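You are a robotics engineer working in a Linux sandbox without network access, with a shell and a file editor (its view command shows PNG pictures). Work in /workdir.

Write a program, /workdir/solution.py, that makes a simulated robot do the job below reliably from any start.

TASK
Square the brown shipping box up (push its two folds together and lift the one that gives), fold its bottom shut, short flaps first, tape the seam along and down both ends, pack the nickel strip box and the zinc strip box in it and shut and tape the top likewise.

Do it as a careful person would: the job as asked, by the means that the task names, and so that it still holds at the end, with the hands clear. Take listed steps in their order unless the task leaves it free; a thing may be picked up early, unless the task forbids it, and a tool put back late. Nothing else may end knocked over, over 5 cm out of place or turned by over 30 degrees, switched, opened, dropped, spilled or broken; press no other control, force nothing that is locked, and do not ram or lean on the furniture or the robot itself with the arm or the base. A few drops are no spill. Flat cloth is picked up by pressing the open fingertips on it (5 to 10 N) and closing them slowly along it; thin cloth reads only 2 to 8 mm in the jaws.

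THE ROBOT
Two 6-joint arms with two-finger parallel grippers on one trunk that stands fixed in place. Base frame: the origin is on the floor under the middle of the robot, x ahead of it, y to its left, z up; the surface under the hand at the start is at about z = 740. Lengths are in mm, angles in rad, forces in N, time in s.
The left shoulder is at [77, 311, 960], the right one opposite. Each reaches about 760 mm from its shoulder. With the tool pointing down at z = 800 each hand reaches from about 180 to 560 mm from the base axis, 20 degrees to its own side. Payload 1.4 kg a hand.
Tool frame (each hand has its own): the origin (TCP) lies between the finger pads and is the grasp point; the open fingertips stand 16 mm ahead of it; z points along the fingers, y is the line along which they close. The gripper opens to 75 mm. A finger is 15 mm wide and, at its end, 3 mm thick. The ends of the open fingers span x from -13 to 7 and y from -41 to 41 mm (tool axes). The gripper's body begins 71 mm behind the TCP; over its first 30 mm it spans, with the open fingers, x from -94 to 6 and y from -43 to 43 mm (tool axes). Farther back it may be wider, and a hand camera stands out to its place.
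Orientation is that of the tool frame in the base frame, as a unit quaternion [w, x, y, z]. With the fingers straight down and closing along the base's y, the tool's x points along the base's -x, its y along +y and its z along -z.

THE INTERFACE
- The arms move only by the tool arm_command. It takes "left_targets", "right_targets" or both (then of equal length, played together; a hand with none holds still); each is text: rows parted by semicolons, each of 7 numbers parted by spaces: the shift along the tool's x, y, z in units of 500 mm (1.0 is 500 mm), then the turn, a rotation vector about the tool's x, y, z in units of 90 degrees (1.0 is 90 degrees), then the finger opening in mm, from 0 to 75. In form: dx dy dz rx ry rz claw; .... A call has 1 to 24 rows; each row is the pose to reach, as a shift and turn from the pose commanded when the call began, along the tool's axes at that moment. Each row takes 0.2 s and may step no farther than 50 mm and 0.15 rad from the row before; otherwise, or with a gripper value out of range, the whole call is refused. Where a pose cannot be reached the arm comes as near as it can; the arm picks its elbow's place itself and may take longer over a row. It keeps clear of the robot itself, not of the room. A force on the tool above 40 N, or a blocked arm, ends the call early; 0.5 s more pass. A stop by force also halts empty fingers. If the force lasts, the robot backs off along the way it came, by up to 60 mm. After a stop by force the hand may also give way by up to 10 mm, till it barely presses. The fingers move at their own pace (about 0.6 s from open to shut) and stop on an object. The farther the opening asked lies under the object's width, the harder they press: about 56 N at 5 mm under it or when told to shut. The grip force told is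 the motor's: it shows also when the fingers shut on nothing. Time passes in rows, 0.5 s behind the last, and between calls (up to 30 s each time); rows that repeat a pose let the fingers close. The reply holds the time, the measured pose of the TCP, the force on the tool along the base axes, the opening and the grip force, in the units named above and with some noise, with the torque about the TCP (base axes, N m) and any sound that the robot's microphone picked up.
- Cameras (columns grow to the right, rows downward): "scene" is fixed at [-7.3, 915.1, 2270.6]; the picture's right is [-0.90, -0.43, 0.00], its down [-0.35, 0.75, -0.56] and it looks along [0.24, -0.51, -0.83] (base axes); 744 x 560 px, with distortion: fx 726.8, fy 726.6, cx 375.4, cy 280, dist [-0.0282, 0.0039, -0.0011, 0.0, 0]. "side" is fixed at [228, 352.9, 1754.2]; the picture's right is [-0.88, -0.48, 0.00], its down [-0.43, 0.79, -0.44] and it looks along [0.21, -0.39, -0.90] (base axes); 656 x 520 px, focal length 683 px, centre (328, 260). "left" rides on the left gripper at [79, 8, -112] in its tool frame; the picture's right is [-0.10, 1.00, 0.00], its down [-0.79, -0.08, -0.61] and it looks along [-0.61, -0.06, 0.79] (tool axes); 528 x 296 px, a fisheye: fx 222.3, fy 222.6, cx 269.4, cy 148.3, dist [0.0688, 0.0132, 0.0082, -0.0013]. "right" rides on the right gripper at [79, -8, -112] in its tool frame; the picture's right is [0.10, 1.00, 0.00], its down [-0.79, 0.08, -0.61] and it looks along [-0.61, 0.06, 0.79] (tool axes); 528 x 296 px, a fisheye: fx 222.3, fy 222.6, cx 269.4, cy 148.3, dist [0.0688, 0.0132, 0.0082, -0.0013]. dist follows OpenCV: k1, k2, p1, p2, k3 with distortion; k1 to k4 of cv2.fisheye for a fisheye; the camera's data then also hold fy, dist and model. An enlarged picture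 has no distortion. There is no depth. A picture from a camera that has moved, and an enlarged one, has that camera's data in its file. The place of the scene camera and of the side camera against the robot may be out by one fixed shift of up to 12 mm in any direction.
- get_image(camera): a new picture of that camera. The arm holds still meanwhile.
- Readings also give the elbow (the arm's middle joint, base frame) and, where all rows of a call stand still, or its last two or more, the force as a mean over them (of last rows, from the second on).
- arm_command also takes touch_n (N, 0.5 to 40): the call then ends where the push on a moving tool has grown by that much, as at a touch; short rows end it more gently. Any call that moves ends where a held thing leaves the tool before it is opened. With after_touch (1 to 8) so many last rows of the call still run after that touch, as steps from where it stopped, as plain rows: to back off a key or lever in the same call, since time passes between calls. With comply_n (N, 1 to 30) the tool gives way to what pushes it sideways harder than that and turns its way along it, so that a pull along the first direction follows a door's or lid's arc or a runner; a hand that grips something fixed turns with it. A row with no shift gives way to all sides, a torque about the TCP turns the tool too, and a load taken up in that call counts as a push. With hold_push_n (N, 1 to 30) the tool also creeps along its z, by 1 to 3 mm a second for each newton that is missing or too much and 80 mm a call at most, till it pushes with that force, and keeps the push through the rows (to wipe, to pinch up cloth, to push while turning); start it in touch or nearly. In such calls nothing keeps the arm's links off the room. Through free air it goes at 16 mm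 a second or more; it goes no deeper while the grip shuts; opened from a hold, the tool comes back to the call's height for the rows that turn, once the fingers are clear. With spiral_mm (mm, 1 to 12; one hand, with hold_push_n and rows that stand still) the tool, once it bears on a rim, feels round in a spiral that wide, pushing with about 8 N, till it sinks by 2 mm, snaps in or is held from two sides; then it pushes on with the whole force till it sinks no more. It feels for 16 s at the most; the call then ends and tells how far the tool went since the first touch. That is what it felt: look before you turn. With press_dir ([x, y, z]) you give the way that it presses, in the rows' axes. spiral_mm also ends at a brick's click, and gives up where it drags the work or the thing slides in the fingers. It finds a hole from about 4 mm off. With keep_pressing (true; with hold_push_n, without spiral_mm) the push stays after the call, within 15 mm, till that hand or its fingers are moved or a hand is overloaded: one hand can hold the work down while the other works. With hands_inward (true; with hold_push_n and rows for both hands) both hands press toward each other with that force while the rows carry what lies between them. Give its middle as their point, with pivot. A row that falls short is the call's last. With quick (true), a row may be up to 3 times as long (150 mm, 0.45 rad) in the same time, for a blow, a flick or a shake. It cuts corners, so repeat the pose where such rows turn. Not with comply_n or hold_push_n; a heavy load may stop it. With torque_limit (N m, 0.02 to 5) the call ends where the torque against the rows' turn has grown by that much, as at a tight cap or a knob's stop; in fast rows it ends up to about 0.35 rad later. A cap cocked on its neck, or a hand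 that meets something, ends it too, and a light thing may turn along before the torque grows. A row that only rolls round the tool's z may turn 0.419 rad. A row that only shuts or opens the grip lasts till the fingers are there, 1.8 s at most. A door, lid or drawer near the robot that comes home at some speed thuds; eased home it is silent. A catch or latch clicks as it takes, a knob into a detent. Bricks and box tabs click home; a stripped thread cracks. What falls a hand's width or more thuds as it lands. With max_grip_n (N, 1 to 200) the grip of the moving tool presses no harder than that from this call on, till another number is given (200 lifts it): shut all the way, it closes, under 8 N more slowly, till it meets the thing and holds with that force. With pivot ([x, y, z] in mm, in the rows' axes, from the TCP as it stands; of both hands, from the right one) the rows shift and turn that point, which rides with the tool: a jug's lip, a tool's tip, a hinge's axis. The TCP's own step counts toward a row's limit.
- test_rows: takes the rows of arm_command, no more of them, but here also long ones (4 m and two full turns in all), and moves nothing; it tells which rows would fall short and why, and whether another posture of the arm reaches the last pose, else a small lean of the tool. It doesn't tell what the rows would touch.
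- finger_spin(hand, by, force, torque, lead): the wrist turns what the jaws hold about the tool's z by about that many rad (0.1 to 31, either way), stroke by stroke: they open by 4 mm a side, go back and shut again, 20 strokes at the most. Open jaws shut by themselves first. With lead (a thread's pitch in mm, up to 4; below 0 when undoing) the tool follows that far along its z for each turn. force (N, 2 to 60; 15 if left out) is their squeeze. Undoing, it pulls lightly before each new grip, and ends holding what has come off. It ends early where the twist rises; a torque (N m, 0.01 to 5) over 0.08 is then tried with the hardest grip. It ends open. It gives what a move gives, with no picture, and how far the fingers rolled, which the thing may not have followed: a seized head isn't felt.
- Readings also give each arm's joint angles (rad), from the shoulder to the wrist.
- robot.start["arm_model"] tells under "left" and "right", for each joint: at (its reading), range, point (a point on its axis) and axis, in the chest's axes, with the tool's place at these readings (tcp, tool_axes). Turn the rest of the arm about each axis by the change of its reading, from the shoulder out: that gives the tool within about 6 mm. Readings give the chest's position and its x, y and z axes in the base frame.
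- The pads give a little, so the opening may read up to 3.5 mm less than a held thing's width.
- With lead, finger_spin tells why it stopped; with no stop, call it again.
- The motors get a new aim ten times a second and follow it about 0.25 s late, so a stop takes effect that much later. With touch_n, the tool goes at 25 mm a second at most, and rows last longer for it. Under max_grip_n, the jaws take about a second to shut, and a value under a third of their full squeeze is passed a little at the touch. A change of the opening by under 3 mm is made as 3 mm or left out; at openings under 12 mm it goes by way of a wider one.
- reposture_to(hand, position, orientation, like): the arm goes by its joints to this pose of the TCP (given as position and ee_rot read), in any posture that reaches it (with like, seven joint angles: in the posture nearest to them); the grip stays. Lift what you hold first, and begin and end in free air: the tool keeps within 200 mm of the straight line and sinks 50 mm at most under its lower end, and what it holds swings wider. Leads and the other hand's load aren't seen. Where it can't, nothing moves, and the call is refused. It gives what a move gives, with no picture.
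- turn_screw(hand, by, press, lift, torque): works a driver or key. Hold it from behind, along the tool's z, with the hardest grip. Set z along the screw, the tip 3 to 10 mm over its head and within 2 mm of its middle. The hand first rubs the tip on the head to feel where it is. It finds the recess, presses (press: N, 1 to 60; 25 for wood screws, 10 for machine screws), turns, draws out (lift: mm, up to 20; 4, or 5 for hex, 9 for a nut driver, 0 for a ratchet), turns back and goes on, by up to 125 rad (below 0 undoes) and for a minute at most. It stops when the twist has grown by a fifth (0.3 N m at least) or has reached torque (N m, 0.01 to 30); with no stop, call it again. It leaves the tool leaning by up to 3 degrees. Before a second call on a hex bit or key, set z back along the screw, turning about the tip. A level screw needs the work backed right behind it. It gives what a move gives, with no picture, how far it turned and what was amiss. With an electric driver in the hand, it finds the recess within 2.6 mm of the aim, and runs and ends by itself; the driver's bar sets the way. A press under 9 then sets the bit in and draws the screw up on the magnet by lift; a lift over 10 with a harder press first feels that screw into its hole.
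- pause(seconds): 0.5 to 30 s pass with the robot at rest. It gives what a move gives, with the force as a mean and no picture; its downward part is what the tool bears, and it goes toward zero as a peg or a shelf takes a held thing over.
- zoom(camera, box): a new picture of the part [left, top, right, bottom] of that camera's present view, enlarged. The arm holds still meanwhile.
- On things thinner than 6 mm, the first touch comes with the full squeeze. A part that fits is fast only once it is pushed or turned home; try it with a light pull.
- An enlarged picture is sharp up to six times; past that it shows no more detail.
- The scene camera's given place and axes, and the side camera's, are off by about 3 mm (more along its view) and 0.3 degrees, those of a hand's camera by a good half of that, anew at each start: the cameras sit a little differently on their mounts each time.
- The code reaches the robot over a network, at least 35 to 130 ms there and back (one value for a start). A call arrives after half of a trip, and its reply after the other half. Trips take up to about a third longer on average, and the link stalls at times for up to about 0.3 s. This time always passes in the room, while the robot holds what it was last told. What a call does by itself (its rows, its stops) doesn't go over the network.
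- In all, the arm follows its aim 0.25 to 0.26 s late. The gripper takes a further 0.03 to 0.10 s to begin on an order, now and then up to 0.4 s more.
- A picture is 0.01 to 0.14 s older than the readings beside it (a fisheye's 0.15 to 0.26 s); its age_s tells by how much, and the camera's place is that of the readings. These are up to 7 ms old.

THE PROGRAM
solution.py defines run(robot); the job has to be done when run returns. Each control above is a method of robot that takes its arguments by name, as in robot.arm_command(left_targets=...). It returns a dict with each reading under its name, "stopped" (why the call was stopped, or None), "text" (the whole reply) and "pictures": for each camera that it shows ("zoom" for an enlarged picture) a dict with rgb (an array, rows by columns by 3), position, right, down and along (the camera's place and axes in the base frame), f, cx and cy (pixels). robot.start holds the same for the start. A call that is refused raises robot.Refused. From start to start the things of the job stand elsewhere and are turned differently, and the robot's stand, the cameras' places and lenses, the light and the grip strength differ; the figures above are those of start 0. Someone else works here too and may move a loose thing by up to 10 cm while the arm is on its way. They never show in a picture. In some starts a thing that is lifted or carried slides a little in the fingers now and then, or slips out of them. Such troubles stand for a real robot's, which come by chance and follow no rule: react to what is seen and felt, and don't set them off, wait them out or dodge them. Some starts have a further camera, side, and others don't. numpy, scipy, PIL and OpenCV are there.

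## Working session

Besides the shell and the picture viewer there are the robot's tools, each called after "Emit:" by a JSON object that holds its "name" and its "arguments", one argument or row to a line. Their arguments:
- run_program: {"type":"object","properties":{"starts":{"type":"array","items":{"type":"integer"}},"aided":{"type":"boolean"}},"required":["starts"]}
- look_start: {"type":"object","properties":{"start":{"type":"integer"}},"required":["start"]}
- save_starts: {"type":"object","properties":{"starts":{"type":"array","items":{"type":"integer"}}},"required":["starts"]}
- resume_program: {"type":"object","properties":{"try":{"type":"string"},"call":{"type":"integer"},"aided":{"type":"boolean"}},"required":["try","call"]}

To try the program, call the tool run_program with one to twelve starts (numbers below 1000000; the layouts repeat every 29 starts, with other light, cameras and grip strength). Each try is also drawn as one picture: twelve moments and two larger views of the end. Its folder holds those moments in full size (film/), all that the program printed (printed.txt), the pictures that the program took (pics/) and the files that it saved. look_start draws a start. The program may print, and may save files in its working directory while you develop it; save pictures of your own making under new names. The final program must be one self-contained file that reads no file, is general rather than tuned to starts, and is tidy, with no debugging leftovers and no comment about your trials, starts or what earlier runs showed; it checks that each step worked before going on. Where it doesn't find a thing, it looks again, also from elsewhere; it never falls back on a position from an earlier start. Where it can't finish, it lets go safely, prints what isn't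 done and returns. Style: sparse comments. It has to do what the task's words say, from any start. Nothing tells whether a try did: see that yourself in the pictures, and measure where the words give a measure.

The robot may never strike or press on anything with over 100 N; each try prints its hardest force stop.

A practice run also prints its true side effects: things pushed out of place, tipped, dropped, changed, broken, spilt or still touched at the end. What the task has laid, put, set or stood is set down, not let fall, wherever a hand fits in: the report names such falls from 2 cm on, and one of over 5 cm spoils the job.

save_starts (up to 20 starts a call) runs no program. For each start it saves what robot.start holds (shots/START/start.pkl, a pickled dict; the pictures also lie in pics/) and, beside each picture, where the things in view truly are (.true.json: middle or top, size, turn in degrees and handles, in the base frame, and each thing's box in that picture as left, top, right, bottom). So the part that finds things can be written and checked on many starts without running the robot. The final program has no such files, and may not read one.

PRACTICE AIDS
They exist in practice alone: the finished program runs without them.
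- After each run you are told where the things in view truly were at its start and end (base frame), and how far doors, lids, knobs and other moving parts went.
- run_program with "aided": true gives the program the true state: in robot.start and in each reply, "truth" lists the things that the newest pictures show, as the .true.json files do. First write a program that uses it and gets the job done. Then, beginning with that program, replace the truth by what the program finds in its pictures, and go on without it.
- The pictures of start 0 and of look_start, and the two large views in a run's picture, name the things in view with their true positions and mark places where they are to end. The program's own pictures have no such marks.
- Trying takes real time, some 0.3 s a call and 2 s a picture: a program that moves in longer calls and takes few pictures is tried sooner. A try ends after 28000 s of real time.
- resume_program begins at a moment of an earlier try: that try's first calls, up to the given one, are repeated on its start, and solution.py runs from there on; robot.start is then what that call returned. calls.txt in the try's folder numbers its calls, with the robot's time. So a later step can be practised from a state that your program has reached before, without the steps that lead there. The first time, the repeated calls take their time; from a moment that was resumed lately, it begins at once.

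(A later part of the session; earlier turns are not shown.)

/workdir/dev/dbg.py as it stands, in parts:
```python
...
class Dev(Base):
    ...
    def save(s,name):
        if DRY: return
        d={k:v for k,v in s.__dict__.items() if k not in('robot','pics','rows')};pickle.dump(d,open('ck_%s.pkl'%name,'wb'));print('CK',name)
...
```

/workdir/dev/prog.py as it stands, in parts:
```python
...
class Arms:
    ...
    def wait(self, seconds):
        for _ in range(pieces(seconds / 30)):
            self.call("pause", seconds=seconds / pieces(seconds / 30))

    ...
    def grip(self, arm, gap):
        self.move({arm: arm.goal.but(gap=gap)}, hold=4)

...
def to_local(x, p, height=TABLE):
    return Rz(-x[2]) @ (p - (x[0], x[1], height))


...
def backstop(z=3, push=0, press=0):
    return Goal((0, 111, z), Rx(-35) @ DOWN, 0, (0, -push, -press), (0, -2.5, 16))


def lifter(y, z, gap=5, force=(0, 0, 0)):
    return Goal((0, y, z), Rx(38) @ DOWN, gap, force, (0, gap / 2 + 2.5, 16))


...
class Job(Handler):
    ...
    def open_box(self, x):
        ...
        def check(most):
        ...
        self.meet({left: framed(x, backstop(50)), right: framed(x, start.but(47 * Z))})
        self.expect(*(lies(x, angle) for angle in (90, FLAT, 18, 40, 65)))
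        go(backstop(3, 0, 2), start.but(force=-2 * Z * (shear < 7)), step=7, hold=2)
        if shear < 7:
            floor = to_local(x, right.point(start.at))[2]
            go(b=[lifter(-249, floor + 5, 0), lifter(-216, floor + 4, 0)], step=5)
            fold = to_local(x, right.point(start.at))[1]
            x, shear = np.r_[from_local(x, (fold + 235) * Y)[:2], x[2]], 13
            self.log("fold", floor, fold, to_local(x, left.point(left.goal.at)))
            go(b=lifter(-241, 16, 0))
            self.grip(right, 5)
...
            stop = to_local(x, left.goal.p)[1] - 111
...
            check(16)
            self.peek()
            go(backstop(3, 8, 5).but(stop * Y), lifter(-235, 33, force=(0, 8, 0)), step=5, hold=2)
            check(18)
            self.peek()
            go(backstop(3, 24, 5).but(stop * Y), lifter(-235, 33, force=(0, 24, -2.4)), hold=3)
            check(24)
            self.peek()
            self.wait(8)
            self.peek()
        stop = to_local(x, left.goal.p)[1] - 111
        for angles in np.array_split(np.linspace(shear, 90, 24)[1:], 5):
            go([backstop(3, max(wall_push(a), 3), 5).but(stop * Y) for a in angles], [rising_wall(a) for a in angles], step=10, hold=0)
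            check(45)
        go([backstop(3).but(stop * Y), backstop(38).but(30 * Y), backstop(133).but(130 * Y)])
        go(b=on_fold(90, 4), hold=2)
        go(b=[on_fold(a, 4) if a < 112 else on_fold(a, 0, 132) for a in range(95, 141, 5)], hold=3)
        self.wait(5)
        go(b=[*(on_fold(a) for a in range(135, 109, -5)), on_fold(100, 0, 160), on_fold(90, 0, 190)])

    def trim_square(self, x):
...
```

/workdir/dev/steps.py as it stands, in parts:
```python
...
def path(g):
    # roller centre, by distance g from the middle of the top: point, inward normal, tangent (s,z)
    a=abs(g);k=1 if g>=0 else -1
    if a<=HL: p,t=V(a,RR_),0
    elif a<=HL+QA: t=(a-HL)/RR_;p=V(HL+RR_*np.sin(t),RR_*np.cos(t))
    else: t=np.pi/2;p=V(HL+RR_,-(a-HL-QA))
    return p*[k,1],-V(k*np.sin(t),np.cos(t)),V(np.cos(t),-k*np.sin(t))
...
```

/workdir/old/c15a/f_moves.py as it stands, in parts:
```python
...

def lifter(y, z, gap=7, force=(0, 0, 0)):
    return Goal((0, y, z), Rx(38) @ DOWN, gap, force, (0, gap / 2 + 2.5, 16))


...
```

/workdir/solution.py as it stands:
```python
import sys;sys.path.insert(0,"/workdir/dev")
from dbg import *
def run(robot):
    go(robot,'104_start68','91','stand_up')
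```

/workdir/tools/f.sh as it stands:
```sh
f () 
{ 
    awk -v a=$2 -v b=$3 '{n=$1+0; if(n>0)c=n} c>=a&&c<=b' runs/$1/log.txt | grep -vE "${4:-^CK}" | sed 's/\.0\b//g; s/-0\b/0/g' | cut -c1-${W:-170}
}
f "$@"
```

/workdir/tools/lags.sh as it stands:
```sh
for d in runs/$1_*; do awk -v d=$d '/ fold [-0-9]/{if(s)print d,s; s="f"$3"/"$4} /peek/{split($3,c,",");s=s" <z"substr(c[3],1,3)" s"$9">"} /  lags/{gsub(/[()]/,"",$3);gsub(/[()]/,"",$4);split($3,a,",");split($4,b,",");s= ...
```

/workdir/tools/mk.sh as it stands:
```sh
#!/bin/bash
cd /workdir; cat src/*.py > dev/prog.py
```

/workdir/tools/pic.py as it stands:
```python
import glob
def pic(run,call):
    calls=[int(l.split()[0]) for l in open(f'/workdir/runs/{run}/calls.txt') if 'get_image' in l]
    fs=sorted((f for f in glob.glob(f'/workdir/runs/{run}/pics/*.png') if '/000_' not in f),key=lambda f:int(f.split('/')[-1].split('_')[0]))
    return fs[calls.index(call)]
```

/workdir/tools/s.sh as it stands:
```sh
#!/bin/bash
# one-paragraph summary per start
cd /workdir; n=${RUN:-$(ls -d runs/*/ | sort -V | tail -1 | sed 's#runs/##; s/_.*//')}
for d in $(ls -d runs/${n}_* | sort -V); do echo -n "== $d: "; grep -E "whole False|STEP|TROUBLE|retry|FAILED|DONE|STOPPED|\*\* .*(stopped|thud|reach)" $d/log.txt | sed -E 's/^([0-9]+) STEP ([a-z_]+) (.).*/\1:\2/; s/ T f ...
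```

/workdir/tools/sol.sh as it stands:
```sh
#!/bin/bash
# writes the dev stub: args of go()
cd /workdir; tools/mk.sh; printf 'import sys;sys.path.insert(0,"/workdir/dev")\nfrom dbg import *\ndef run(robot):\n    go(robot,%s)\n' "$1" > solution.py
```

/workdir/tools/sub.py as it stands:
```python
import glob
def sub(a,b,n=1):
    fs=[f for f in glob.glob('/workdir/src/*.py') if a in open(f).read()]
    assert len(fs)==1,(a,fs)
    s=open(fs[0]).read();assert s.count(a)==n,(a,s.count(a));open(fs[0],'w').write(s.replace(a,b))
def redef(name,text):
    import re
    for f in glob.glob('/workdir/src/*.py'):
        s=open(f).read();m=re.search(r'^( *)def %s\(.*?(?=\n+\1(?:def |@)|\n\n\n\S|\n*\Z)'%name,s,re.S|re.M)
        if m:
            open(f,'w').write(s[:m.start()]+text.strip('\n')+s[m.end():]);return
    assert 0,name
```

View /workdir/view/b.png

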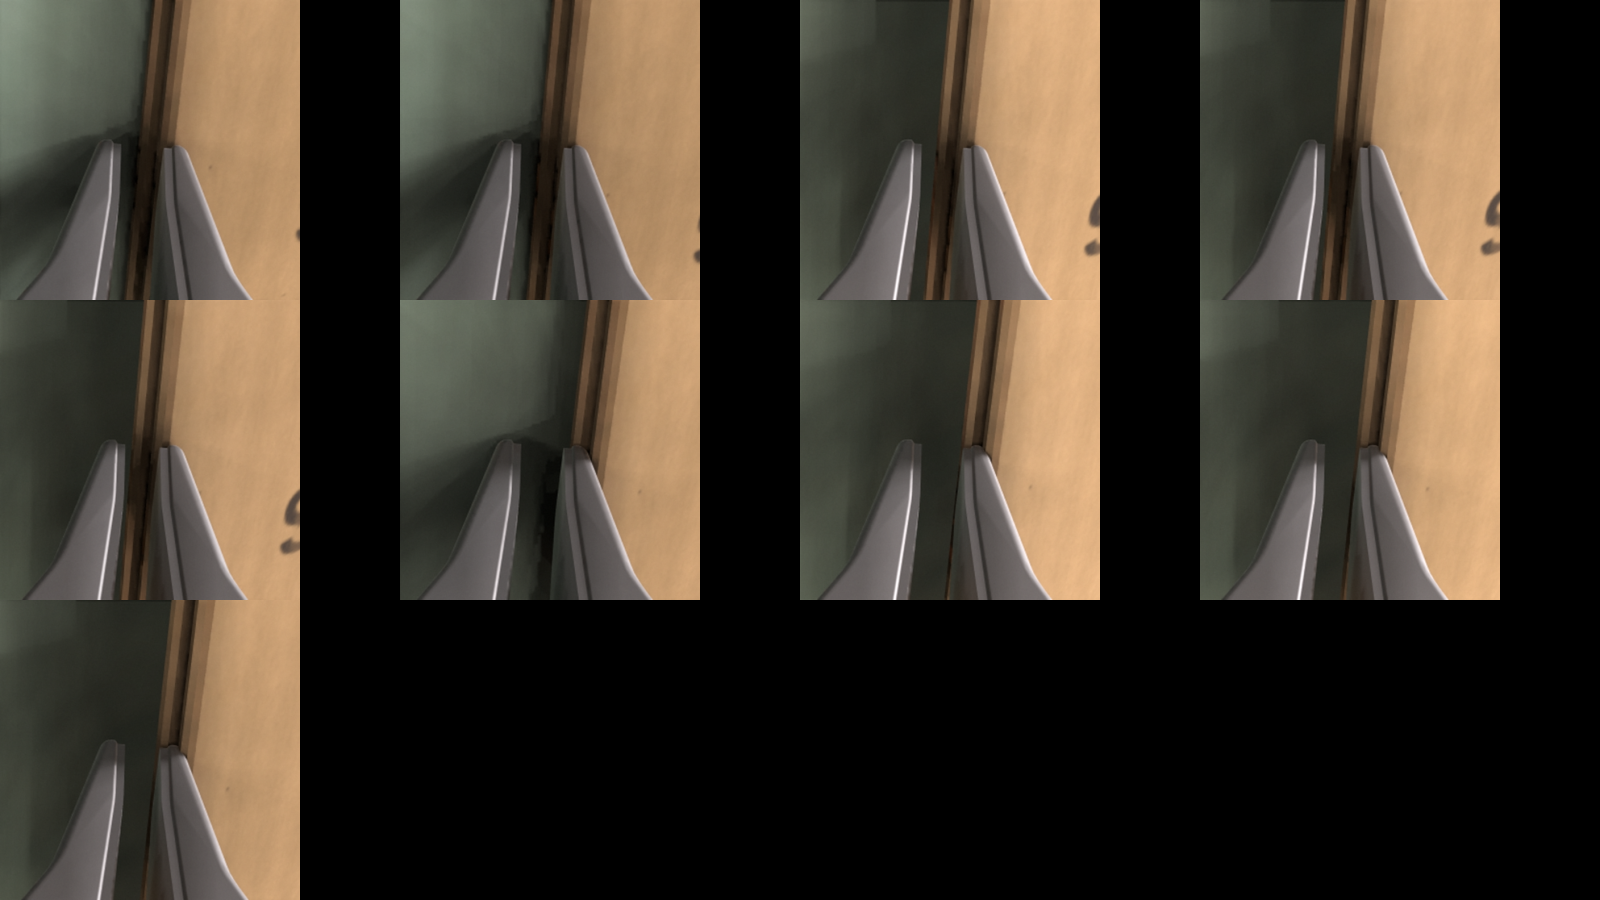

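```bash
cd /workdir; cat > /tmp/e.py <<'E'
import sys;sys.path.insert(0,'tools')
from sub import *
sub('''def lifter(y, z, gap=5,''','''def lifter(y, z, gap=7,''')
sub('''            go(b=lifter(-241, 16, 0))
            self.grip(right, 5)
            go(b=lifter(-237, 4, force=(0, 0, -2)), step=5, hold=2)
            stop = to_local(x, left.goal.p)[1] - 111
            go(backstop(3, 6, 4).but(stop * Y), lifter(-235, 4, force=(0, 8, -2)))
''','''            stop = to_local(x, left.goal.p)[1] - 111
            go(backstop(6).but((stop + 12) * Y), lifter(-243, 16, 0))  # a fold that has ridden up drops back
            self.peek()
            self.grip(right, 7)
            go(backstop(3, 0, 2).but((stop + 4) * Y), lifter(-239, 5, force=(0, 0, -2)), step=5, hold=2)
            go(backstop(3, 6, 4).but(stop * Y), lifter(-235, 5, force=(0, 8, -2)))
''')
sub('''            self.peek()
            self.wait(8)
            self.peek()
''','''            self.wait(5)
            self.peek()
''')
sub('''            check(18)
            self.peek()
''','''            check(18)
''')
sub('''            self.log("fold", floor''','''            self.peek()
            self.log("fold", floor''')
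E
python3 /tmp/e.py; rm dev/ZOOM; tools/sol.sh "None,None,'stand_up'"; sed -i 's#/peek/{#/peek/\&\&!s{next} /peek/{#' tools/lags.sh
```

```text
(no output)
```

Emit:
{"name": "run_program", "arguments": {
  "starts": [65,68,126],
  "aided": true
}}

```text
start 65: the program ran to its end; ended at 284 s after 134 calls; force stops 0; side effects: none; picture: runs/110_start65/film.png
truly, at the start (base frame, mm): brown shipping box middle [410.0, -128.0, 742.0], turned -73.0 degrees; nickel strip box middle [425.0, 120.0, 758.0], turned -4.0 degrees; brown shipping box inside top [372.0, -140.0, 813.0], turned -73.0 degrees; zinc strip box middle [568.0, 70.0, 758.0], turned -123.0 degrees; brown shipping box left bottom flap middle [327.0, -123.0, 748.0], turned to 0.0 degrees (shut 90.0, open 0.0); brown shipping box front bottom flap middle [332.0, -153.0, 742.0], turned to 0.0 degrees (shut 90.0, open 0.0); brown shipping box left wall middle [401.0, -100.0, 748.0], turned to 2.0 degrees (shut 90.0, open 0.0); brown shipping box back bottom flap middle [374.0, -286.0, 751.0], turned to 0.0 degrees (shut 90.0, open 0.0); brown shipping box back wall middle [452.0, -262.0, 751.0], turned to 178.0 degrees (shut 90.0, open 0.0); brown shipping box left top flap middle [475.0, -76.0, 748.0], turned to 0.0 degrees (shut 90.0, open 0.0); brown shipping box right bottom flap middle [387.0, -314.0, 744.0], turned to -0.0 degrees (shut 90.0, open 0.0); brown shipping box front top flap middle [488.0, -104.0, 742.0], turned to 0.0 degrees (shut 90.0, open 0.0); brown shipping box right wall middle [461.0, -291.0, 744.0], turned to 2.0 degrees (shut 90.0, open 0.0); brown shipping box back top flap middle [530.0, -237.0, 751.0], turned to 0.0 degrees (shut 90.0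, open 0.0)
truly, at the end (base frame, mm): brown shipping box middle [429.0, -64.0, 742.0], turned -101.0 degrees; nickel strip box middle [363.0, 182.0, 758.0], turned 1.0 degrees; brown shipping box inside top [390.0, -56.0, 813.0], turned -101.0 degrees; zinc strip box middle [506.0, 178.0, 758.0], turned 1.0 degrees; brown shipping box right bottom flap middle [334.0, -148.0, 814.0], turned to 0.0 degrees (shut 90.0, open 0.0); brown shipping box right wall middle [410.0, -163.0, 814.0], turned to 90.3 degrees (shut 90.0, open 0.0); brown shipping box back bottom flap middle [349.0, -47.0, 885.0], turned to 0.0 degrees (shut 90.0, open 0.0); brown shipping box right top flap middle [486.0, -178.0, 814.0], turned to -0.0 degrees (shut 90.0, open 0.0); brown shipping box back wall middle [429.0, -63.0, 885.0], turned to 89.7 degrees (shut 90.0, open 0.0); brown shipping box left bottom flap middle [373.0, 51.0, 814.0], turned to 0.0 degrees (shut 90.0, open 0.0); brown shipping box back top flap middle [509.0, -78.0, 885.0], turned to 0.0 degrees (shut 90.0, open 0.0); brown shipping box left wall middle [449.0, 37.0, 814.0], turned to 90.3 degrees (shut 90.0, open 0.0); brown shipping box front bottom flap middle [349.0, -48.0, 742.0], turned to 0.1 degrees (shut 90.0, open 0.0); red tape gun middle [561.0, -448.0, 769.0], turned 2.0 degrees; brown shipping box front top flap middle [509.0, -79.0, 742.0], turned to 0.1 degrees (shut 90.0, open 0.0); brown shipping box left top flap middle [525.0, 22.0, 814.0], turned to 0.0 degrees (shut 90.0, open 0.0)
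truly, parts that move: brown shipping box left bottom flap turns from 90 (shut) to 0 (open) degrees: 0 at the start, 0 to 0 on the way, 0 at the end; brown shipping box front bottom flap turns from 90 (shut) to 0 (open) degrees: 0 at the start, 0 to 0.1 on the way, 0.1 at the end; brown shipping box left wall turns from 90 (shut) to 0 (open) degrees: 2 at the start, 2 to 135 on the way, 90.3 at the end; brown shipping box back bottom flap turns from 90 (shut) to 0 (open) degrees: 0 at the start, 0 to 0 on the way, 0 at the end; brown shipping box back wall turns from 90 (shut) to 0 (open) degrees: 178 at the start, 45 to 178 on the way, 89.7 at the end; brown shipping box left top flap turns from 90 (shut) to 0 (open) degrees: 0 at the start, 0 to 0 on the way, 0 at the end; brown shipping box right bottom flap turns from 90 (shut) to 0 (open) degrees: -0 at the start, -0 to -0 on the way, 0 at the end; brown shipping box front top flap turns from 90 (shut) to 0 (open) degrees: 0 at the start, 0 to 0.1 on the way, 0.1 at the end

start 68: the program ran to its end; ended at 270 s after 133 calls; force stops 0; side effects: none; picture: runs/110_start68/film.png
truly, at the start (base frame, mm): brown shipping box middle [452.0, -91.0, 742.0], turned -106.0 degrees; nickel strip box middle [375.0, 137.0, 758.0], turned -178.0 degrees; brown shipping box inside top [414.0, -80.0, 813.0], turned -106.0 degrees; zinc strip box middle [552.0, 120.0, 758.0], turned 119.0 degrees; red tape gun middle [439.0, -438.0, 769.0], turned 5.0 degrees; brown shipping box left bottom flap middle [386.0, -41.0, 748.0], turned to 0.0 degrees (shut 90.0, open 0.0); brown shipping box front bottom flap middle [374.0, -68.0, 742.0], turned to 0.0 degrees (shut 90.0, open 0.0); brown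 shipping box left wall middle [460.0, -62.0, 748.0], turned to 2.0 degrees (shut 90.0, open 0.0); brown shipping box right wall middle [405.0, -255.0, 744.0], turned to 2.0 degrees (shut 90.0, open 0.0); brown shipping box right top flap middle [479.0, -276.0, 744.0], turned to -0.0 degrees (shut 90.0, open 0.0); brown shipping box right bottom flap middle [330.0, -233.0, 744.0], turned to -0.0 degrees (shut 90.0, open 0.0); brown shipping box back wall middle [413.0, -225.0, 751.0], turned to 178.0 degrees (shut 90.0, open 0.0); brown shipping box left top flap middle [534.0, -84.0, 748.0], turned to 0.0 degrees (shut 90.0, open 0.0); brown shipping box back top flap middle [491.0, -248.0, 751.0], turned to 0.0 degrees (shut 90.0, open 0.0); brown shipping box back bottom flap middle [335.0, -203.0, 751.0], turned to 0.0 degrees (shut 90.0, open 0.0); brown shipping box front top flap middle [530.0, -114.0, 742.0], turned to 0.0 degrees (shut 90.0, open 0.0)
truly, at the end (base frame, mm): brown shipping box middle [412.0, 22.0, 742.0], turned -88.0 degrees; nickel strip box middle [306.0, 204.0, 758.0], turned 93.0 degrees; brown shipping box inside top [373.0, 21.0, 813.0], turned -88.0 degrees; zinc strip box middle [558.0, 200.0, 758.0], turned 91.0 degrees; brown shipping box left bottom flap middle [331.0, 121.0, 814.0], turned to 1.2 degrees (shut 90.0, open 0.0); brown shipping box left wall middle [408.0, 125.0, 814.0], turned to 90.4 degrees (shut 90.0, open 0.0); red tape gun middle [439.0, -438.0, 769.0], turned 5.0 degrees; brown shipping box right bottom flap middle [339.0, -82.0, 814.0], turned to 0.0 degrees (shut 90.0, open 0.0); brown shipping box back bottom flap middle [331.0, 20.0, 886.0], turned to -1.3 degrees (shut 90.0, open 0.0); brown shipping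 box right wall middle [416.0, -79.0, 814.0], turned to 90.4 degrees (shut 90.0, open 0.0); brown shipping box left top flap middle [485.0, 128.0, 814.0], turned to 0.0 degrees (shut 90.0, open 0.0); brown shipping box back wall middle [412.0, 23.0, 885.0], turned to 89.6 degrees (shut 90.0, open 0.0); brown shipping box right top flap middle [494.0, -76.0, 814.0], turned to 0.0 degrees (shut 90.0, open 0.0); brown shipping box back top flap middle [493.0, 27.0, 885.0], turned to 0.0 degrees (shut 90.0, open 0.0); brown shipping box front bottom flap middle [331.0, 19.0, 742.0], turned to 0.1 degrees (shut 90.0, open 0.0)
truly, parts that move: brown shipping box left bottom flap turns from 90 (shut) to 0 (open) degrees: 0 at the start, 0 to 4.5 on the way, 1.2 at the end; brown shipping box front bottom flap turns from 90 (shut) to 0 (open) degrees: 0 at the start, 0 to 0.1 on the way, 0.1 at the end; brown shipping box left wall turns from 90 (shut) to 0 (open) degrees: 2 at the start, 2 to 135 on the way, 90.4 at the end; brown shipping box right wall turns from 90 (shut) to 0 (open) degrees: 2 at the start, 2 to 135 on the way, 90.4 at the end; brown shipping box right top flap turns from 90 (shut) to 0 (open) degrees: -0 at the start, -0 to -0 on the way, 0 at the end; brown shipping box right bottom flap turns from 90 (shut) to 0 (open) degrees: -0 at the start, -0 to -0 on the way, 0 at the end; brown shipping box back wall turns from 90 (shut) to 0 (open) degrees: 178 at the start, 45 to 178 on the way, 89.6 at the end; brown shipping box left top flap turns from 90 (shut) to 0 (open) degrees: 0 at the start, 0 to 0 on the way, 0 at the end

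start 126: the program ran to its end; ended at 275 s after 133 calls; force stops 0; side effects: none; picture: runs/110_start126/film.png
truly, at the start (base frame, mm): brown shipping box middle [452.0, -91.0, 742.0], turned -106.0 degrees; nickel strip box middle [375.0, 137.0, 758.0], turned -178.0 degrees; brown shipping box inside top [414.0, -80.0, 813.0], turned -106.0 degrees; zinc strip box middle [552.0, 120.0, 758.0], turned 119.0 degrees; brown shipping box back bottom flap middle [335.0, -203.0, 751.0], turned to 0.0 degrees (shut 90.0, open 0.0); brown shipping box front bottom flap middle [374.0, -68.0, 742.0], turned to 0.0 degrees (shut 90.0, open 0.0); brown shipping box back wall middle [413.0, -225.0, 751.0], turned to 178.0 degrees (shut 90.0, open 0.0); brown shipping box left bottom flap middle [386.0, -41.0, 748.0], turned to 0.0 degrees (shut 90.0, open 0.0); brown shipping box left wall middle [460.0, -62.0, 748.0], turned to 2.0 degrees (shut 90.0, open 0.0); brown shipping box back top flap middle [491.0, -248.0, 751.0], turned to 0.0 degrees (shut 90.0, open 0.0); brown shipping box front top flap middle [530.0, -114.0, 742.0], turned to 0.0 degrees (shut 90.0, open 0.0); brown shipping box left top flap middle [534.0, -84.0, 748.0], turned to 0.0 degrees (shut 90.0, open 0.0); red tape gun middle [439.0, -438.0, 769.0], turned 5.0 degrees
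truly, at the end (base frame, mm): brown shipping box middle [406.0, 17.0, 742.0], turned -94.0 degrees; nickel strip box middle [307.0, 210.0, 758.0], turned 90.0 degrees; brown shipping box inside top [366.0, 19.0, 813.0], turned -94.0 degrees; zinc strip box middle [535.0, 254.0, 758.0], turned -180.0 degrees; brown shipping box left bottom flap middle [335.0, 123.0, 814.0], turned to 1.3 degrees (shut 90.0, open 0.0); brown shipping box left wall middle [412.0, 119.0, 814.0], turned to 90.4 degrees (shut 90.0, open 0.0); red tape gun middle [439.0, -438.0, 769.0], turned 5.0 degrees; brown shipping box right bottom flap middle [322.0, -79.0, 814.0], turned to 0.0 degrees (shut 90.0, open 0.0); brown shipping box back bottom flap middle [325.0, 23.0, 886.0], turned to -1.0 degrees (shut 90.0, open 0.0); brown shipping box right wall middle [399.0, -84.0, 814.0], turned to 90.4 degrees (shut 90.0, open 0.0); brown shipping box back wall middle [406.0, 18.0, 885.0], turned to 89.7 degrees (shut 90.0, open 0.0); brown shipping box left top flap middle [489.0, 114.0, 814.0], turned to 0.0 degrees (shut 90.0, open 0.0); brown shipping box right top flap middle [477.0, -89.0, 814.0], turned to 0.0 degrees (shut 90.0, open 0.0); brown shipping box back top flap middle [487.0, 13.0, 885.0], turned to 0.0 degrees (shut 90.0, open 0.0); brown shipping box front bottom flap middle [325.0, 22.0, 742.0], turned to 0.1 degrees (shut 90.0, open 0.0)
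truly, parts that move: brown shipping box back bottom flap turns from 90 (shut) to 0 (open) degrees: 0 at the start, -1 to 0 on the way, -1 at the end; brown shipping box front bottom flap turns from 90 (shut) to 0 (open) degrees: 0 at the start, 0 to 0.1 on the way, 0.1 at the end; brown shipping box back wall turns from 90 (shut) to 0 (open) degrees: 178 at the start, 45 to 178 on the way, 89.7 at the end; brown shipping box left bottom flap turns from 90 (shut) to 0 (open) degrees: 0 at the start, 0 to 3.9 on the way, 1.3 at the end; brown shipping box left wall turns from 90 (shut) to 0 (open) degrees: 2 at the start, 2 to 135 on the way, 90.4 at the end; brown shipping box back top flap turns from 90 (shut) to 0 (open) degrees: 0 at the start, 0 to 0 on the way, 0 at the end; brown shipping box front top flap turns from 90 (shut) to 0 (open) degrees: 0 at the start, 0 to 0.2 on the way, 0.2 at the end; brown shipping box left top flap turns from 90 (shut) to 0 (open) degrees: 0 at the start, 0 to 0 on the way, 0 at the end
```

```bash
cd /workdir; bash tools/lags.sh 110; grep -B1 " fold " runs/110*/log.txt | grep peek | cut -c1-80
```

```text
110_126 f1.10/-222.2 <z742 s2> [0|1,1] <z742 s2> [0|2,-1] [-4|9,5] <z742 s14> [0|-3,0] [0|-17,-4] [0|-26,5] [0|-2,23] [0|5,23]
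110_65 f4.0/-221.5 <z742 s2> [3|6,5] <z742 s2> [2|8,2] [-2|13,9] <z742 s15> [3|-1,2] [4|-12,-2] [4|-22,6] [4|-6,22] [3|4,25]
110_68 f2.12/-222.2 <z742 s2> [3|4,3] <z742 s2> [2|6,0] [-1|12,6] <z742 s14> [2|-1,0] [3|-15,-4] [3|-26,3] [3|-5,21] [3|5,24]
runs/110_start126/log.txt-   peek T front(404,24,742) yaw -95.0 tilt 0 shear 2 B
runs/110_start65/log.txt-   peek T front(427,-55,742) yaw -104.0 tilt 0 shear 2 
runs/110_start68/log.txt-   peek T front(404,26,742) yaw -94.0 tilt 0 shear 2 B 
```

```bash
cd /workdir; sed -i '/self.peek()/d' src/j_job.py; grep -n "CK 5[0-9][0-9]" runs/104_start102/log.txt; tools/sol.sh "'104_start102','542'"; W=190 tools/f.sh 104_start105 215 520 '^CK|^[0-9]+ box|gun \(|at gun|down|site|confirm' | head -90
```

```text
177:CK 533
183:CK 542
190:CK 558
197:CK 576
206:CK 594
218 waited 16 91.4
222 aside 2.17 76.3
227 shut 0.13 (-3.4,20.1,-1.4) (-9.1,-19.4,0.1)
230 held (-72.1,-11.9,-2.6)
271 land -167.7 (105.4,2,-46.4) -2.39 true(116,-7,-55) err(-11,9,9) raw(-7,12,10) box(-3,4,1) seen 0.9 (9,1,-2,-1) sight 1 63 
280 -169/2 -170/1 -169/2 -170/1 -169/1 -170/-2 P0/2.9 true(113,-10,-53) err(-10,9,5) raw(-11,16,10) box(-2,4,1) seen 0.7 (9,1,-1,1) sight 1 51
289 -170/-2 -169/-1 -162/2 -157/2 -154/3 -152/2 P2/2.8 true(114,-4,-31) err(-10,7,5) raw(-11,13,9) box(-3,3,1) seen 0.8 (9,1,-1,1) sight 1 48
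291 rolled 14 2 -141.4 true(115,-2,-23) err(-11,7,5) raw(-12,12,9) box(-3,3,1) seen 0.8 (9,1,-1,1) sight 1 48
301 land -88 (86,-2.2,12.1) -5.6 true(75,-2,13) err(11,0,0) raw(-2,6,4) box(-2,4,1) seen 0.9 (9,1,0,0) sight 1 34 rip
311 -86/-3 -78/-1 -74/-2 -73/-2 -70/-1 -52/4 P3/0.2 true(49,-4,13) err(-5,3,5) raw(-3,4,4) box(-2,2,1) seen 0.8 (9,1,-1,0) sight 0.7 56
320 -45/-1 -40/-3 -36/-3 -31/-4 -27/-3 -24/-3 P4/0.3 true(26,-10,13) err(-5,6,6) raw(-3,6,4) box(-2,2,1) seen 0.8 (11,1,-1,0) sight 0.8 127
329 -21/-4 -18/-4 -15/-3 -12/-3 -10/-2 -8/-4 P5/0.3 true(11,-6,13) err(-6,5,4) raw(-6,6,2) box(-2,2,1) seen 0.8 (10,1,-1,0) sight 0.9 119
338 -4/-1 -3/-2 -1/-2 1/-2 3/-1 6/-1 P6/0.5 true(-8,-5,13) err(-6,6,4) raw(-6,7,1) box(-2,2,1) seen 0.7 (9,1,-1,0) sight 1 102
347 14/1 18/0 20/-1 24/0 26/0 29/0 P7/1 true(-26,-4,14) err(-7,4,3) raw(-6,4,0) box(-2,2,1) seen 0.7 (9,1,-1,0) sight 1 97
356 33/0 39/1 46/1 53/0 59/-3 65/-1 P9/0.5 true(-63,-5,13) err(-5,4,1) raw(-4,2,0) box(-2,1,1) seen 0.9 (10,0,-1,-1) sight 1 60
359 rolled 39 10 89.9 true(-84,-7,14) err(-6,5,-2) raw(-5,4,-3) box(-2,1,1) seen 0.9 (10,0,-1,-1) sight 1 60
369 land 140.7 (-114.1,0.8,-8.9) 0.49 true(-117,-5,-20) err(3,6,11) raw(4,5,8) box(-1,1,1) seen 0.9 (9,1,-1,-1) sight 0.4 6 ipriprip
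378 132/1 134/0 134/0 135/0 136/-1 136/0 P12/0.7 true(-117,-13,-34) err(-2,6,8) raw(2,4,5) box(-1,1,1) seen 0.8 (9,1,-1,-1) sight 0.6 10
387 148/-7 147/-4 147/-4 148/-4 146/-4 143/-3 P12/2.6 true(-116,-12,-31) err(-1,9,7) raw(-2,7,4) box(-2,1,1) seen 0.7 (9,2,-1,0) sight 0.5 15
391 rolled 16 0 149.5 true(-118,-8,-39) err(5,6,12) raw(4,4,9) box(-2,1,1) seen 0.7 (9,2,-1,0) sight 0.5 15
395 ** rip, snap 
395 cut 48
396 whole False
     T front(396,-51,856) yaw -174 tilt 90 shear 89 B 90/90/90/90 T 0/0/1/0
412 STEP seal bottom
423 shut -1.62 (-10,31.4,-1.7) (-15.6,-26.3,0)
426 held (-75.3,-6.2,-2)
451 land -167.7 (105.7,0.6,-46.9) 0.18 true(115,-12,-55) err(-9,11,8) raw(-7,9,8) box(-1,-1,0) seen 0.7 (6,2,-2,0) sight 0.8 56 
460 -170/-1 -170/0 -171/2 -171/1 -171/2 -172/-3 P0/3.1 true(115,-8,-56) err(-7,6,6) raw(-10,8,8) box(-1,-1,0) seen 0.9 (7,1,-2,1) sight 0.9 46
469 -172/-2 -169/1 -165/3 -160/5 -155/5 -153/4 P2/3.3 true(116,-1,-35) err(-8,6,6) raw(-11,7,8) box(-2,-2,0) seen 0.8 (7,1,-2,1) sight 0.9 46
473 rolled 16 3 -133.7 true(114,-3,-17) err(-7,6,6) raw(-10,7,8) box(-1,-1,1) seen 0.8 (7,1,-2,1) sight 0.9 46
483 land -88 (86.7,-1,13.1) -2.56 true(76,-2,13) err(11,1,0) raw(-1,2,2) box(-1,-2,1) seen 0.9 (7,1,-1,0) sight 0.9 35 rip
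493 -87/0 -76/3 -73/1 -74/1 -73/1 -57/5 P2/0.7 true(58,-5,13) err(-4,6,5) raw(-2,2,3) box(-1,0,0) seen 0.9 (7,1,-1,0) sight 0.7 57
502 -54/1 -50/0 -43/0 -37/-1 -35/-1 -30/-3 P4/0.5 true(31,-7,14) err(-9,6,3) raw(-4,3,1) box(-1,0,1) seen 0.9 (7,1,-1,-1) sight 0.7 130
511 -22/-1 -17/-2 -11/-3 -9/-3 -5/-3 -3/-3 P5/0.4 true(4,-8,13) err(-4,5,4) raw(-2,1,1) box(-1,-1,1) seen 0.9 (8,1,-1,-1) sight 0.9 114
520 0/-3 3/-2 7/-2 13/-1 17/-1 21/-3 P7/0.5 true(-20,-6,14) err(-5,4,2) raw(-3,0,-1) box(-1,-1,1) seen 0.9 (8,1,-1,-1) sight 1 100
```

Emit:
{"name": "resume_program", "arguments": {
  "try": "104_start102",
  "call": 542,
  "aided": true
}}

```text
start 102: the program ran to its end; ended at 1581 s after 317 calls; force stops 0; side effects: none; picture: runs/111_start102/film.png
truly, at the start (base frame, mm): brown shipping box middle [403.0, -123.0, 742.0], turned -104.0 degrees; nickel strip box middle [325.0, 116.0, 758.0], turned -85.0 degrees; brown shipping box inside top [365.0, -114.0, 813.0], turned -104.0 degrees; zinc strip box middle [441.0, 130.0, 758.0], turned 43.0 degrees; brown shipping box back bottom flap middle [291.0, -240.0, 751.0], turned to 0.0 degrees (shut 90.0, open 0.0); brown shipping box back wall middle [370.0, -259.0, 751.0], turned to 178.0 degrees (shut 90.0, open 0.0); brown shipping box front bottom flap middle [324.0, -104.0, 742.0], turned to 0.0 degrees (shut 90.0, open 0.0); brown shipping box left bottom flap middle [335.0, -76.0, 748.0], turned to 0.0 degrees (shut 90.0, open 0.0); brown shipping box left wall middle [410.0, -94.0, 748.0], turned to 2.0 degrees (shut 90.0, open 0.0); brown shipping box back top flap middle [449.0, -279.0, 751.0], turned to 0.0 degrees (shut 90.0, open 0.0); brown shipping box front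 top flap middle [482.0, -143.0, 742.0], turned to 0.0 degrees (shut 90.0, open 0.0); brown shipping box left top flap middle [486.0, -113.0, 748.0], turned to 0.0 degrees (shut 90.0, open 0.0); red tape gun middle [422.0, -488.0, 769.0], turned 2.0 degrees; box leaflet middle [681.0, -157.0, 873.0], turned -105.0 degrees
truly, at the end (base frame, mm): brown shipping box middle [410.0, -20.0, 787.0], turned 8.0 degrees; nickel strip box middle [453.0, -75.0, 765.0], turned -85.0 degrees; brown shipping box inside top [419.0, -91.0, 748.0], turned 8.0 degrees; zinc strip box middle [399.0, -95.0, 764.0], turned -82.0 degrees; brown shipping box left top flap middle [354.0, -100.0, 829.0], turned to 90.0 degrees (shut 90.0, open 0.0); brown shipping box back top flap middle [424.0, -127.0, 833.0], turned to 90.1 degrees (shut 90.0, open 0.0); brown shipping box back wall middle [429.0, -162.0, 787.0], turned to 90.2 degrees (shut 90.0, open 0.0); brown shipping box left wall middle [318.0, -105.0, 787.0], turned to 89.8 degrees (shut 90.0, open 0.0); red tape gun middle [422.0, -487.0, 769.0], turned 1.0 degrees; brown shipping box front top flap middle [414.0, -55.0, 833.0], turned to 90.3 degrees (shut 90.0, open 0.0); brown shipping box left bottom flap middle [354.0, -100.0, 745.0], turned to 89.7 degrees (shut 90.0, open 0.0); brown shipping box back bottom flap middle [424.0, -127.0, 742.0], turned to 90.0 degrees (shut 90.0, open 0.0); brown shipping box right top flap middle [485.0, -82.0, 829.0], turned to 90.0 degrees (shut 90.0, open 0.0); brown shipping box front bottom flap middle [414.0, -55.0, 742.0], turned to 90.0 degrees (shut 90.0, open 0.0); brown shipping box right wall middle [520.0, -78.0, 787.0], turned to 89.8 degrees (shut 90.0, open 0.0)
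truly, parts that move: brown shipping box back bottom flap turns from 90 (shut) to 0 (open) degrees: 0 at the start, -2.5 to 90.4 on the way, 90 at the end; brown shipping box back wall turns from 90 (shut) to 0 (open) degrees: 178 at the start, 45 to 178 on the way, 90.2 at the end; brown shipping box front bottom flap turns from 90 (shut) to 0 (open) degrees: 0 at the start, -0.7 to 90.3 on the way, 90 at the end; brown shipping box left bottom flap turns from 90 (shut) to 0 (open) degrees: 0 at the start, 0 to 141.6 on the way, 89.7 at the end; brown shipping box left wall turns from 90 (shut) to 0 (open) degrees: 2 at the start, 2 to 135 on the way, 89.8 at the end; brown shipping box back top flap turns from 90 (shut) to 0 (open) degrees: 0 at the start, -2.4 to 90.3 on the way, 90.1 at the end; brown shipping box front top flap turns from 90 (shut) to 0 (open) degrees: 0 at the start, -20 to 90.3 on the way, 90.3 at the end; brown shipping box left top flap turns from 90 (shut) to 0 (open) degrees: 0 at the start, 0 to 129.4 on the way, 90 at the end
```

```bash
cd /workdir; W=130 tools/f.sh 111_start102 540 625 '^CK' | head -40; RUN=111 tools/s.sh; W=190 tools/f.sh 104_start105 520 570 '^CK|^[0-9]+ box|gun \(|at gun|down|site|confirm';  W=190 tools/f.sh 104_start105 830 1100 '^CK|^[0-9]+ box|gun \(|at gun|down|site|confirm' | head -50
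```

```text
549 box top (364.6,-99.6,0.7,90.9,0.2,1.9,18.1,1.4) 0.94 258
     T front(360,-27,787) yaw -1 tilt 90 shear 89 B 90/90/90/90 T 1/0/17/0
549 STEP straighten top
549 straighten left [0 15] 1 18.1
553 confirm (0.1,0.4,0.4) 0.93 [[76 91] [104 106] [87 90]]
567 box top (364.5,-97.6,-1.4,90.6,0.1,2,1.2,1.7) 0.95 244
567 box top (364.5,-97.2,-1.2,90.4,0,1.7,18.1,1.6) 0.93 243
     T front(362,-26,787) yaw -2 tilt 90 shear 89 B 90/90/90/90 T 1/0/-2/0
567 site top flaps (365,-80,90) -143.5 34.4
567 STEP shift_box top
567 shift right [1 0 90 15] 45.1
571 confirm (-1.5,4.1,0.6) 0.80 [[92 108] [52 71] [25 32]]
583 box top (371.2,-87.1,86.1,90.9,2.2,1.3,0.6,3.2) 0.95 210
583 box top (383.1,-106.3,5.7,93.5,0.5,27.7,-7.8,6.5) 0.29 84
     T front(296,-81,787) yaw 86 tilt 90 shear 89 B 90/90/90/90 T 1/0/0/0
583 site top flaps (365,-80,90) 34.4 34.4
583 STEP fold_short top
588 confirm (0.3,1.5,0) 0.87 [[80 95] [90 93] [31 44]]
601 box top (372.2,-85,86.5,90.9,0.3,78,0.4,78.7) 0.93 288
601 box top (371.8,-85.9,86.4,90.9,1.7,78,1.2,5.3) 0.79 210
601 box top (372.2,-85.1,86.5,90.9,0.3,6.6,0.4,78.7) 0.92 288
601 box top (371.8,-85.9,86.4,90.9,1.7,6.8,1.1,5.3) 0.80 212
     T front(296,-81,787) yaw 86 tilt 90 shear 89 B 90/90/90/90 T 78/78/0/0
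601 site top (424.2,-98,8.7,16.8) -154.6 4
601 STEP shift_box top
601 shift right [1 0 10.8 15] 42
605 confirm (-1.7,2.2,0) 0.83 [[117 152] [73 80] [51 57]]
617 box top (425.1,-94.7,14.3,90.5,0.1,78.3,0.5,78.7) 0.89 249
617 box top (389.4,-77,101.5,88.4,13.8,78,3.6,78.7) 0.25 106
     T front(404,-24,787) yaw 14 tilt 90 shear 89 B 90/90/90/90 T 78/78/0/0
617 site top (424.2,-98,8.7,16.8) -21.1 4
617 STEP shift_box top
617 shift right [-1 0 6.6 15] 59.7
621 confirm (2.3,2.7,0.1) 0.81 [[114 140] [93 108] [70 93]]
== runs/111_start102: 549:straighten|567:sh|583:fs|601:sh|617:sh|633:seal|DONE|
520 0/-3 3/-2 7/-2 13/-1 17/-1 21/-3 P7/0.5 true(-20,-6,14) err(-5,4,2) raw(-3,0,-1) box(-1,-1,1) seen 0.9 (8,1,-1,-1) sight 1 100
529 25/-2 30/-2 33/-3 38/-2 44/-2 49/-3 P8/0.5 true(-51,-6,12) err(-3,5,3) raw(-2,1,0) box(-1,-1,1) seen 0.8 (8,1,-1,-1) sight 1 60
538 54/-2 60/-3 66/-2 70/-3 75/-2 80/-2 P10/0.5 true(-79,-8,14) err(-6,6,-4) raw(-6,2,-5) box(-2,-1,1) seen 0.9 (7,1,-1,-1) sight 1 39
538 rolled 36 9 84.7 true(-79,-8,14) err(-6,6,-4) raw(-6,2,-5) box(-2,-1,1) seen 0.9 (7,1,-1,-1) sight 1 39
548 land 140.7 (-118.5,5.8,-9.6) -3.1 true(-118,-17,-17) err(-1,22,8) raw(1,11,8) box(-1,-1,1) seen 0.9 (7,1,-1,-1) sight 0.5 7 ipriprip
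557 132/6 126/4 124/1 123/0 128/-2 128/0 P10/2.6 true(-116,-20,-11) err(-1,19,6) raw(0,8,6) box(-2,-1,0) seen 0.8 (7,1,-1,-1) sight 0.6 19
566 128/-1 126/-2 127/-2 126/-3 130/-4 129/-3 P10/4.5 true(-116,-24,-10) err(0,19,5) raw(0,8,5) box(-2,-1,0) seen 0.7 (8,1,-1,-1) sight 0.7 23
830 shut 1.13 (-1.4,20.1,0.2) (-12.5,-25.1,0.8)
833 held (-70.3,-9.9,-1.5)
  ! slack -2 right (516,-47,1088) (11,56,24,93,28,73)
858 land -167.7 (99.4,8.9,-49.5) 2.75 true(108,94,-51) err(-9,-85,2) raw(-2,-83,5) box(-4,1,0) seen 0.6 (11,-19,19,-1) sight 1 60 
870 -174/7 -171/6 -173/6 -173/6 -173/5 -169/5 P0/0.6 true(110,92,-26) err(-19,-86,-8) raw(-17,-83,-5) box(-4,1,0) seen 0.5 (3,-13,20,2) sight 1 57
879 -157/6 -156/6 -157/6 -156/5 -156/5 -155/4 P0/0.4 true(110,91,-7) err(-18,-86,-10) raw(-17,-82,-7) box(-4,1,0) seen 0.6 (4,-13,20,2) sight 1 55
879 rolled 12 0 -139.1 true(110,91,-7) err(-18,-86,-10) raw(-17,-82,-7) box(-4,1,0) seen 0.6 (4,-13,20,2) sight 1 55
881 TROUBLE the tape does not stick to the box
     T front(381,20,787) yaw 18 tilt 90 shear 90 B 90/90/90/90 T 87/87/52/53
901 STEP slide_box top
910 pinch 70.2 (404.7,-47.2,17.9)
911 swing (413.6,-55.6,16.7,793) 1.35 (-3.8,-1.1,-1.7)
     T front(390,14,787) yaw 16 tilt 90 shear 90 B 90/90/90/90 T 87/87/52/53
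921 STEP slide_box top
930 pinch 70 (412.3,-53.9,16.1)
931 swing (411.7,-52.8,18.4,793) 0.32 (-3.7,-1.2,-1.2)
     T front(390,14,787) yaw 16 tilt 90 shear 90 B 90/90/90/90 T 87/87/52/53
941 STEP seal top
952 shut 0.82 (-5.3,24.5,-1.1) (-14,-22.3,0.6)
955 held (-69.9,-12.5,-2)
  ! slack -2 right (523,-56,1093) (9,56,24,93,28,76)
980 land -167.7 (103.6,5.5,-47) 1.89 true(115,60,-52) err(-12,-55,5) raw(-5,-53,9) box(-4,1,0) seen 0.6 (9,-11,16,-1) sight 1 62 
989 -170/5 -169/5 -168/5 -169/5 -166/4 -166/2 P0/2.7 true(116,59,-43) err(-17,-56,0) raw(-15,-52,4) box(-5,1,0) seen 0.7 (11,-8,18,1) sight 1 58
998 -165/2 -161/3 -159/3 -154/3 -150/3 -146/2 P0/3.1 true(115,60,-22) err(-16,-57,-1) raw(-15,-53,3) box(-4,1,0) seen 0.7 (10,-7,18,1) sight 1 57
1000 rolled 14 0 -135.5 true(117,60,-11) err(-18,-57,-2) raw(-16,-53,2) box(-4,1,0) seen 0.7 (10,-7,18,1) sight 1 57
1002 TROUBLE the tape does not stick to the box
     T front(390,17,787) yaw 15 tilt 90 shear 90 B 90/90/90/90 T 87/87/53/53
1022 STEP slide_box top
1031 pinch 70.4 (410.9,-51.3,14.9)
1032 swing (411.8,-53.6,20.2,793) 0.63 (-5.7,-2.1,-1.5)
     T front(390,16,787) yaw 15 tilt 90 shear 90 B 90/90/90/90 T 87/87/53/53
1042 STEP slide_box top
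1051 pinch 70.5 (411.6,-52.3,14.9)
1052 swing (411.2,-52.5,18.1,793) 0.98 (-5,-1.6,-1.7)
     T front(391,15,787) yaw 15 tilt 90 shear 90 B 90/90/90/90 T 87/87/52/53
1062 STEP slide_box top
1071 pinch 70.3 (412.2,-53.3,14.7)
1072 swing (410.5,-51.5,20.1,793) 0.73 (-4.7,-1.7,-1.5)
     T front(391,15,787) yaw 15 tilt 90 shear 90 B 90/90/90/90 T 87/87/52/53
1082 STEP seal top
1093 shut 0.60 (-7.6,24.7,0.9) (-12.4,-22.9,0.3)
1096 held (-70.3,-11.9,-1.6)
```

```bash
cd /workdir; W=190 tools/f.sh 104_start105 833 858; W=190 tools/f.sh 104_start105 955 980;W=190 tools/f.sh 104_start105 1096 1125; grep -n "sites\|{'flat" runs/104_start105/log.txt | cut -c1-200; awk '$1>=833&&$1<=850' runs/104_start105/calls.txt | tr '\n' ';'; python3 -c "
import sys; sys.path.insert(0,'tools')
from pic import pic
from PIL import Image
r='104_start105'
cs=[int(l.split()[0]) for l in open(f'runs/{r}/calls.txt') if 'get_image' in l]
fs=[pic(r,c) for c in cs if 836<=c<=852 or 958<=c<=974]
fs=[f for f in fs if 'right' in f]
print([f[-14:] for f in fs])
W=Image.new('RGB',(1590,900))
for i,f in enumerate(fs[:9]): W.paste(Image.open(f).convert('RGB'),((i%3)*530,(i//3)*298))
W.save('view/a.png')"
```

```text
833 held (-70.3,-9.9,-1.5)
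836 gun (487.7,-454.2,10.8) 0.97 109
839 gun (490.7,-449.7,10.9) 0.99 111
840 at gun (-6.5,-4,0.4)
  ! slack -2 right (516,-47,1088) (11,56,24,93,28,73)
858 land -167.7 (99.4,8.9,-49.5) 2.75 true(108,94,-51) err(-9,-85,2) raw(-2,-83,5) box(-4,1,0) seen 0.6 (11,-19,19,-1) sight 1 60 
955 held (-69.9,-12.5,-2)
958 gun (490.8,-450.3,10.7) 0.02 2
958 gun (525.9,-457.1,12.7) 0.97 115
961 gun (528.4,-453.3,12.4) 0.99 110
962 at gun (-6,-5,0.4)
  ! slack -2 right (523,-56,1093) (9,56,24,93,28,76)
980 land -167.7 (103.6,5.5,-47) 1.89 true(115,60,-52) err(-12,-55,5) raw(-5,-53,9) box(-4,1,0) seen 0.6 (9,-11,16,-1) sight 1 62 
1096 held (-70.3,-11.9,-1.6)
1099 gun (553.3,-454.6,4.8) 0.39 46
1099 gun (556.6,-460.4,14.3) 1.00 115
1102 gun (558.8,-456.2,14) 0.96 97
1103 at gun (-5.5,-3.7,-1.4)
  ! slack -2 right (511,-13,1129) (14,53,24,87,25,90)
1121 land -167.7 (105.7,2.5,-47.5) 0.18 true(118,2,-49) err(-12,0,2) raw(-6,12,13) box(-4,1,0) seen 0.9 (8,4,-3,0) sight 1 64 rip
5:{'flat': '(397,26,-0)', 'bottom flaps': '(323,-43,90)', 'top flaps': '(365,80,90)', 'bottom': '(405,-126,4,29)', 'top': '(411,-53,18,23)', 'landing': '(385,-63,0)'}
833 1578.0 s arm_command;834 1581.9 s arm_command;835 1582.0 s get_image;836 1582.0 s get_image;837 1585.6 s arm_command;838 1585.7 s get_image;839 1585.8 s get_image;840 1588.1 s arm_command;841 1590.1 s arm_command;842 1590.2 s get_image;843 1596.6 s arm_command;844 1603.0 s arm_command;845 1607.3 s arm_command;846 1611.5 s arm_command;847 1611.6 s get_image;848 1615.0 s get_image;849 1615.2 s get_image;850 1617.9 s arm_command;['/875_right.png', '/879_right.png', '/884_right.png', '/886_right.png', '/888_right.png', '/997_right.png', '1001_right.png', '1006_right.png', '1008_right.png', '1010_right.png']
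```

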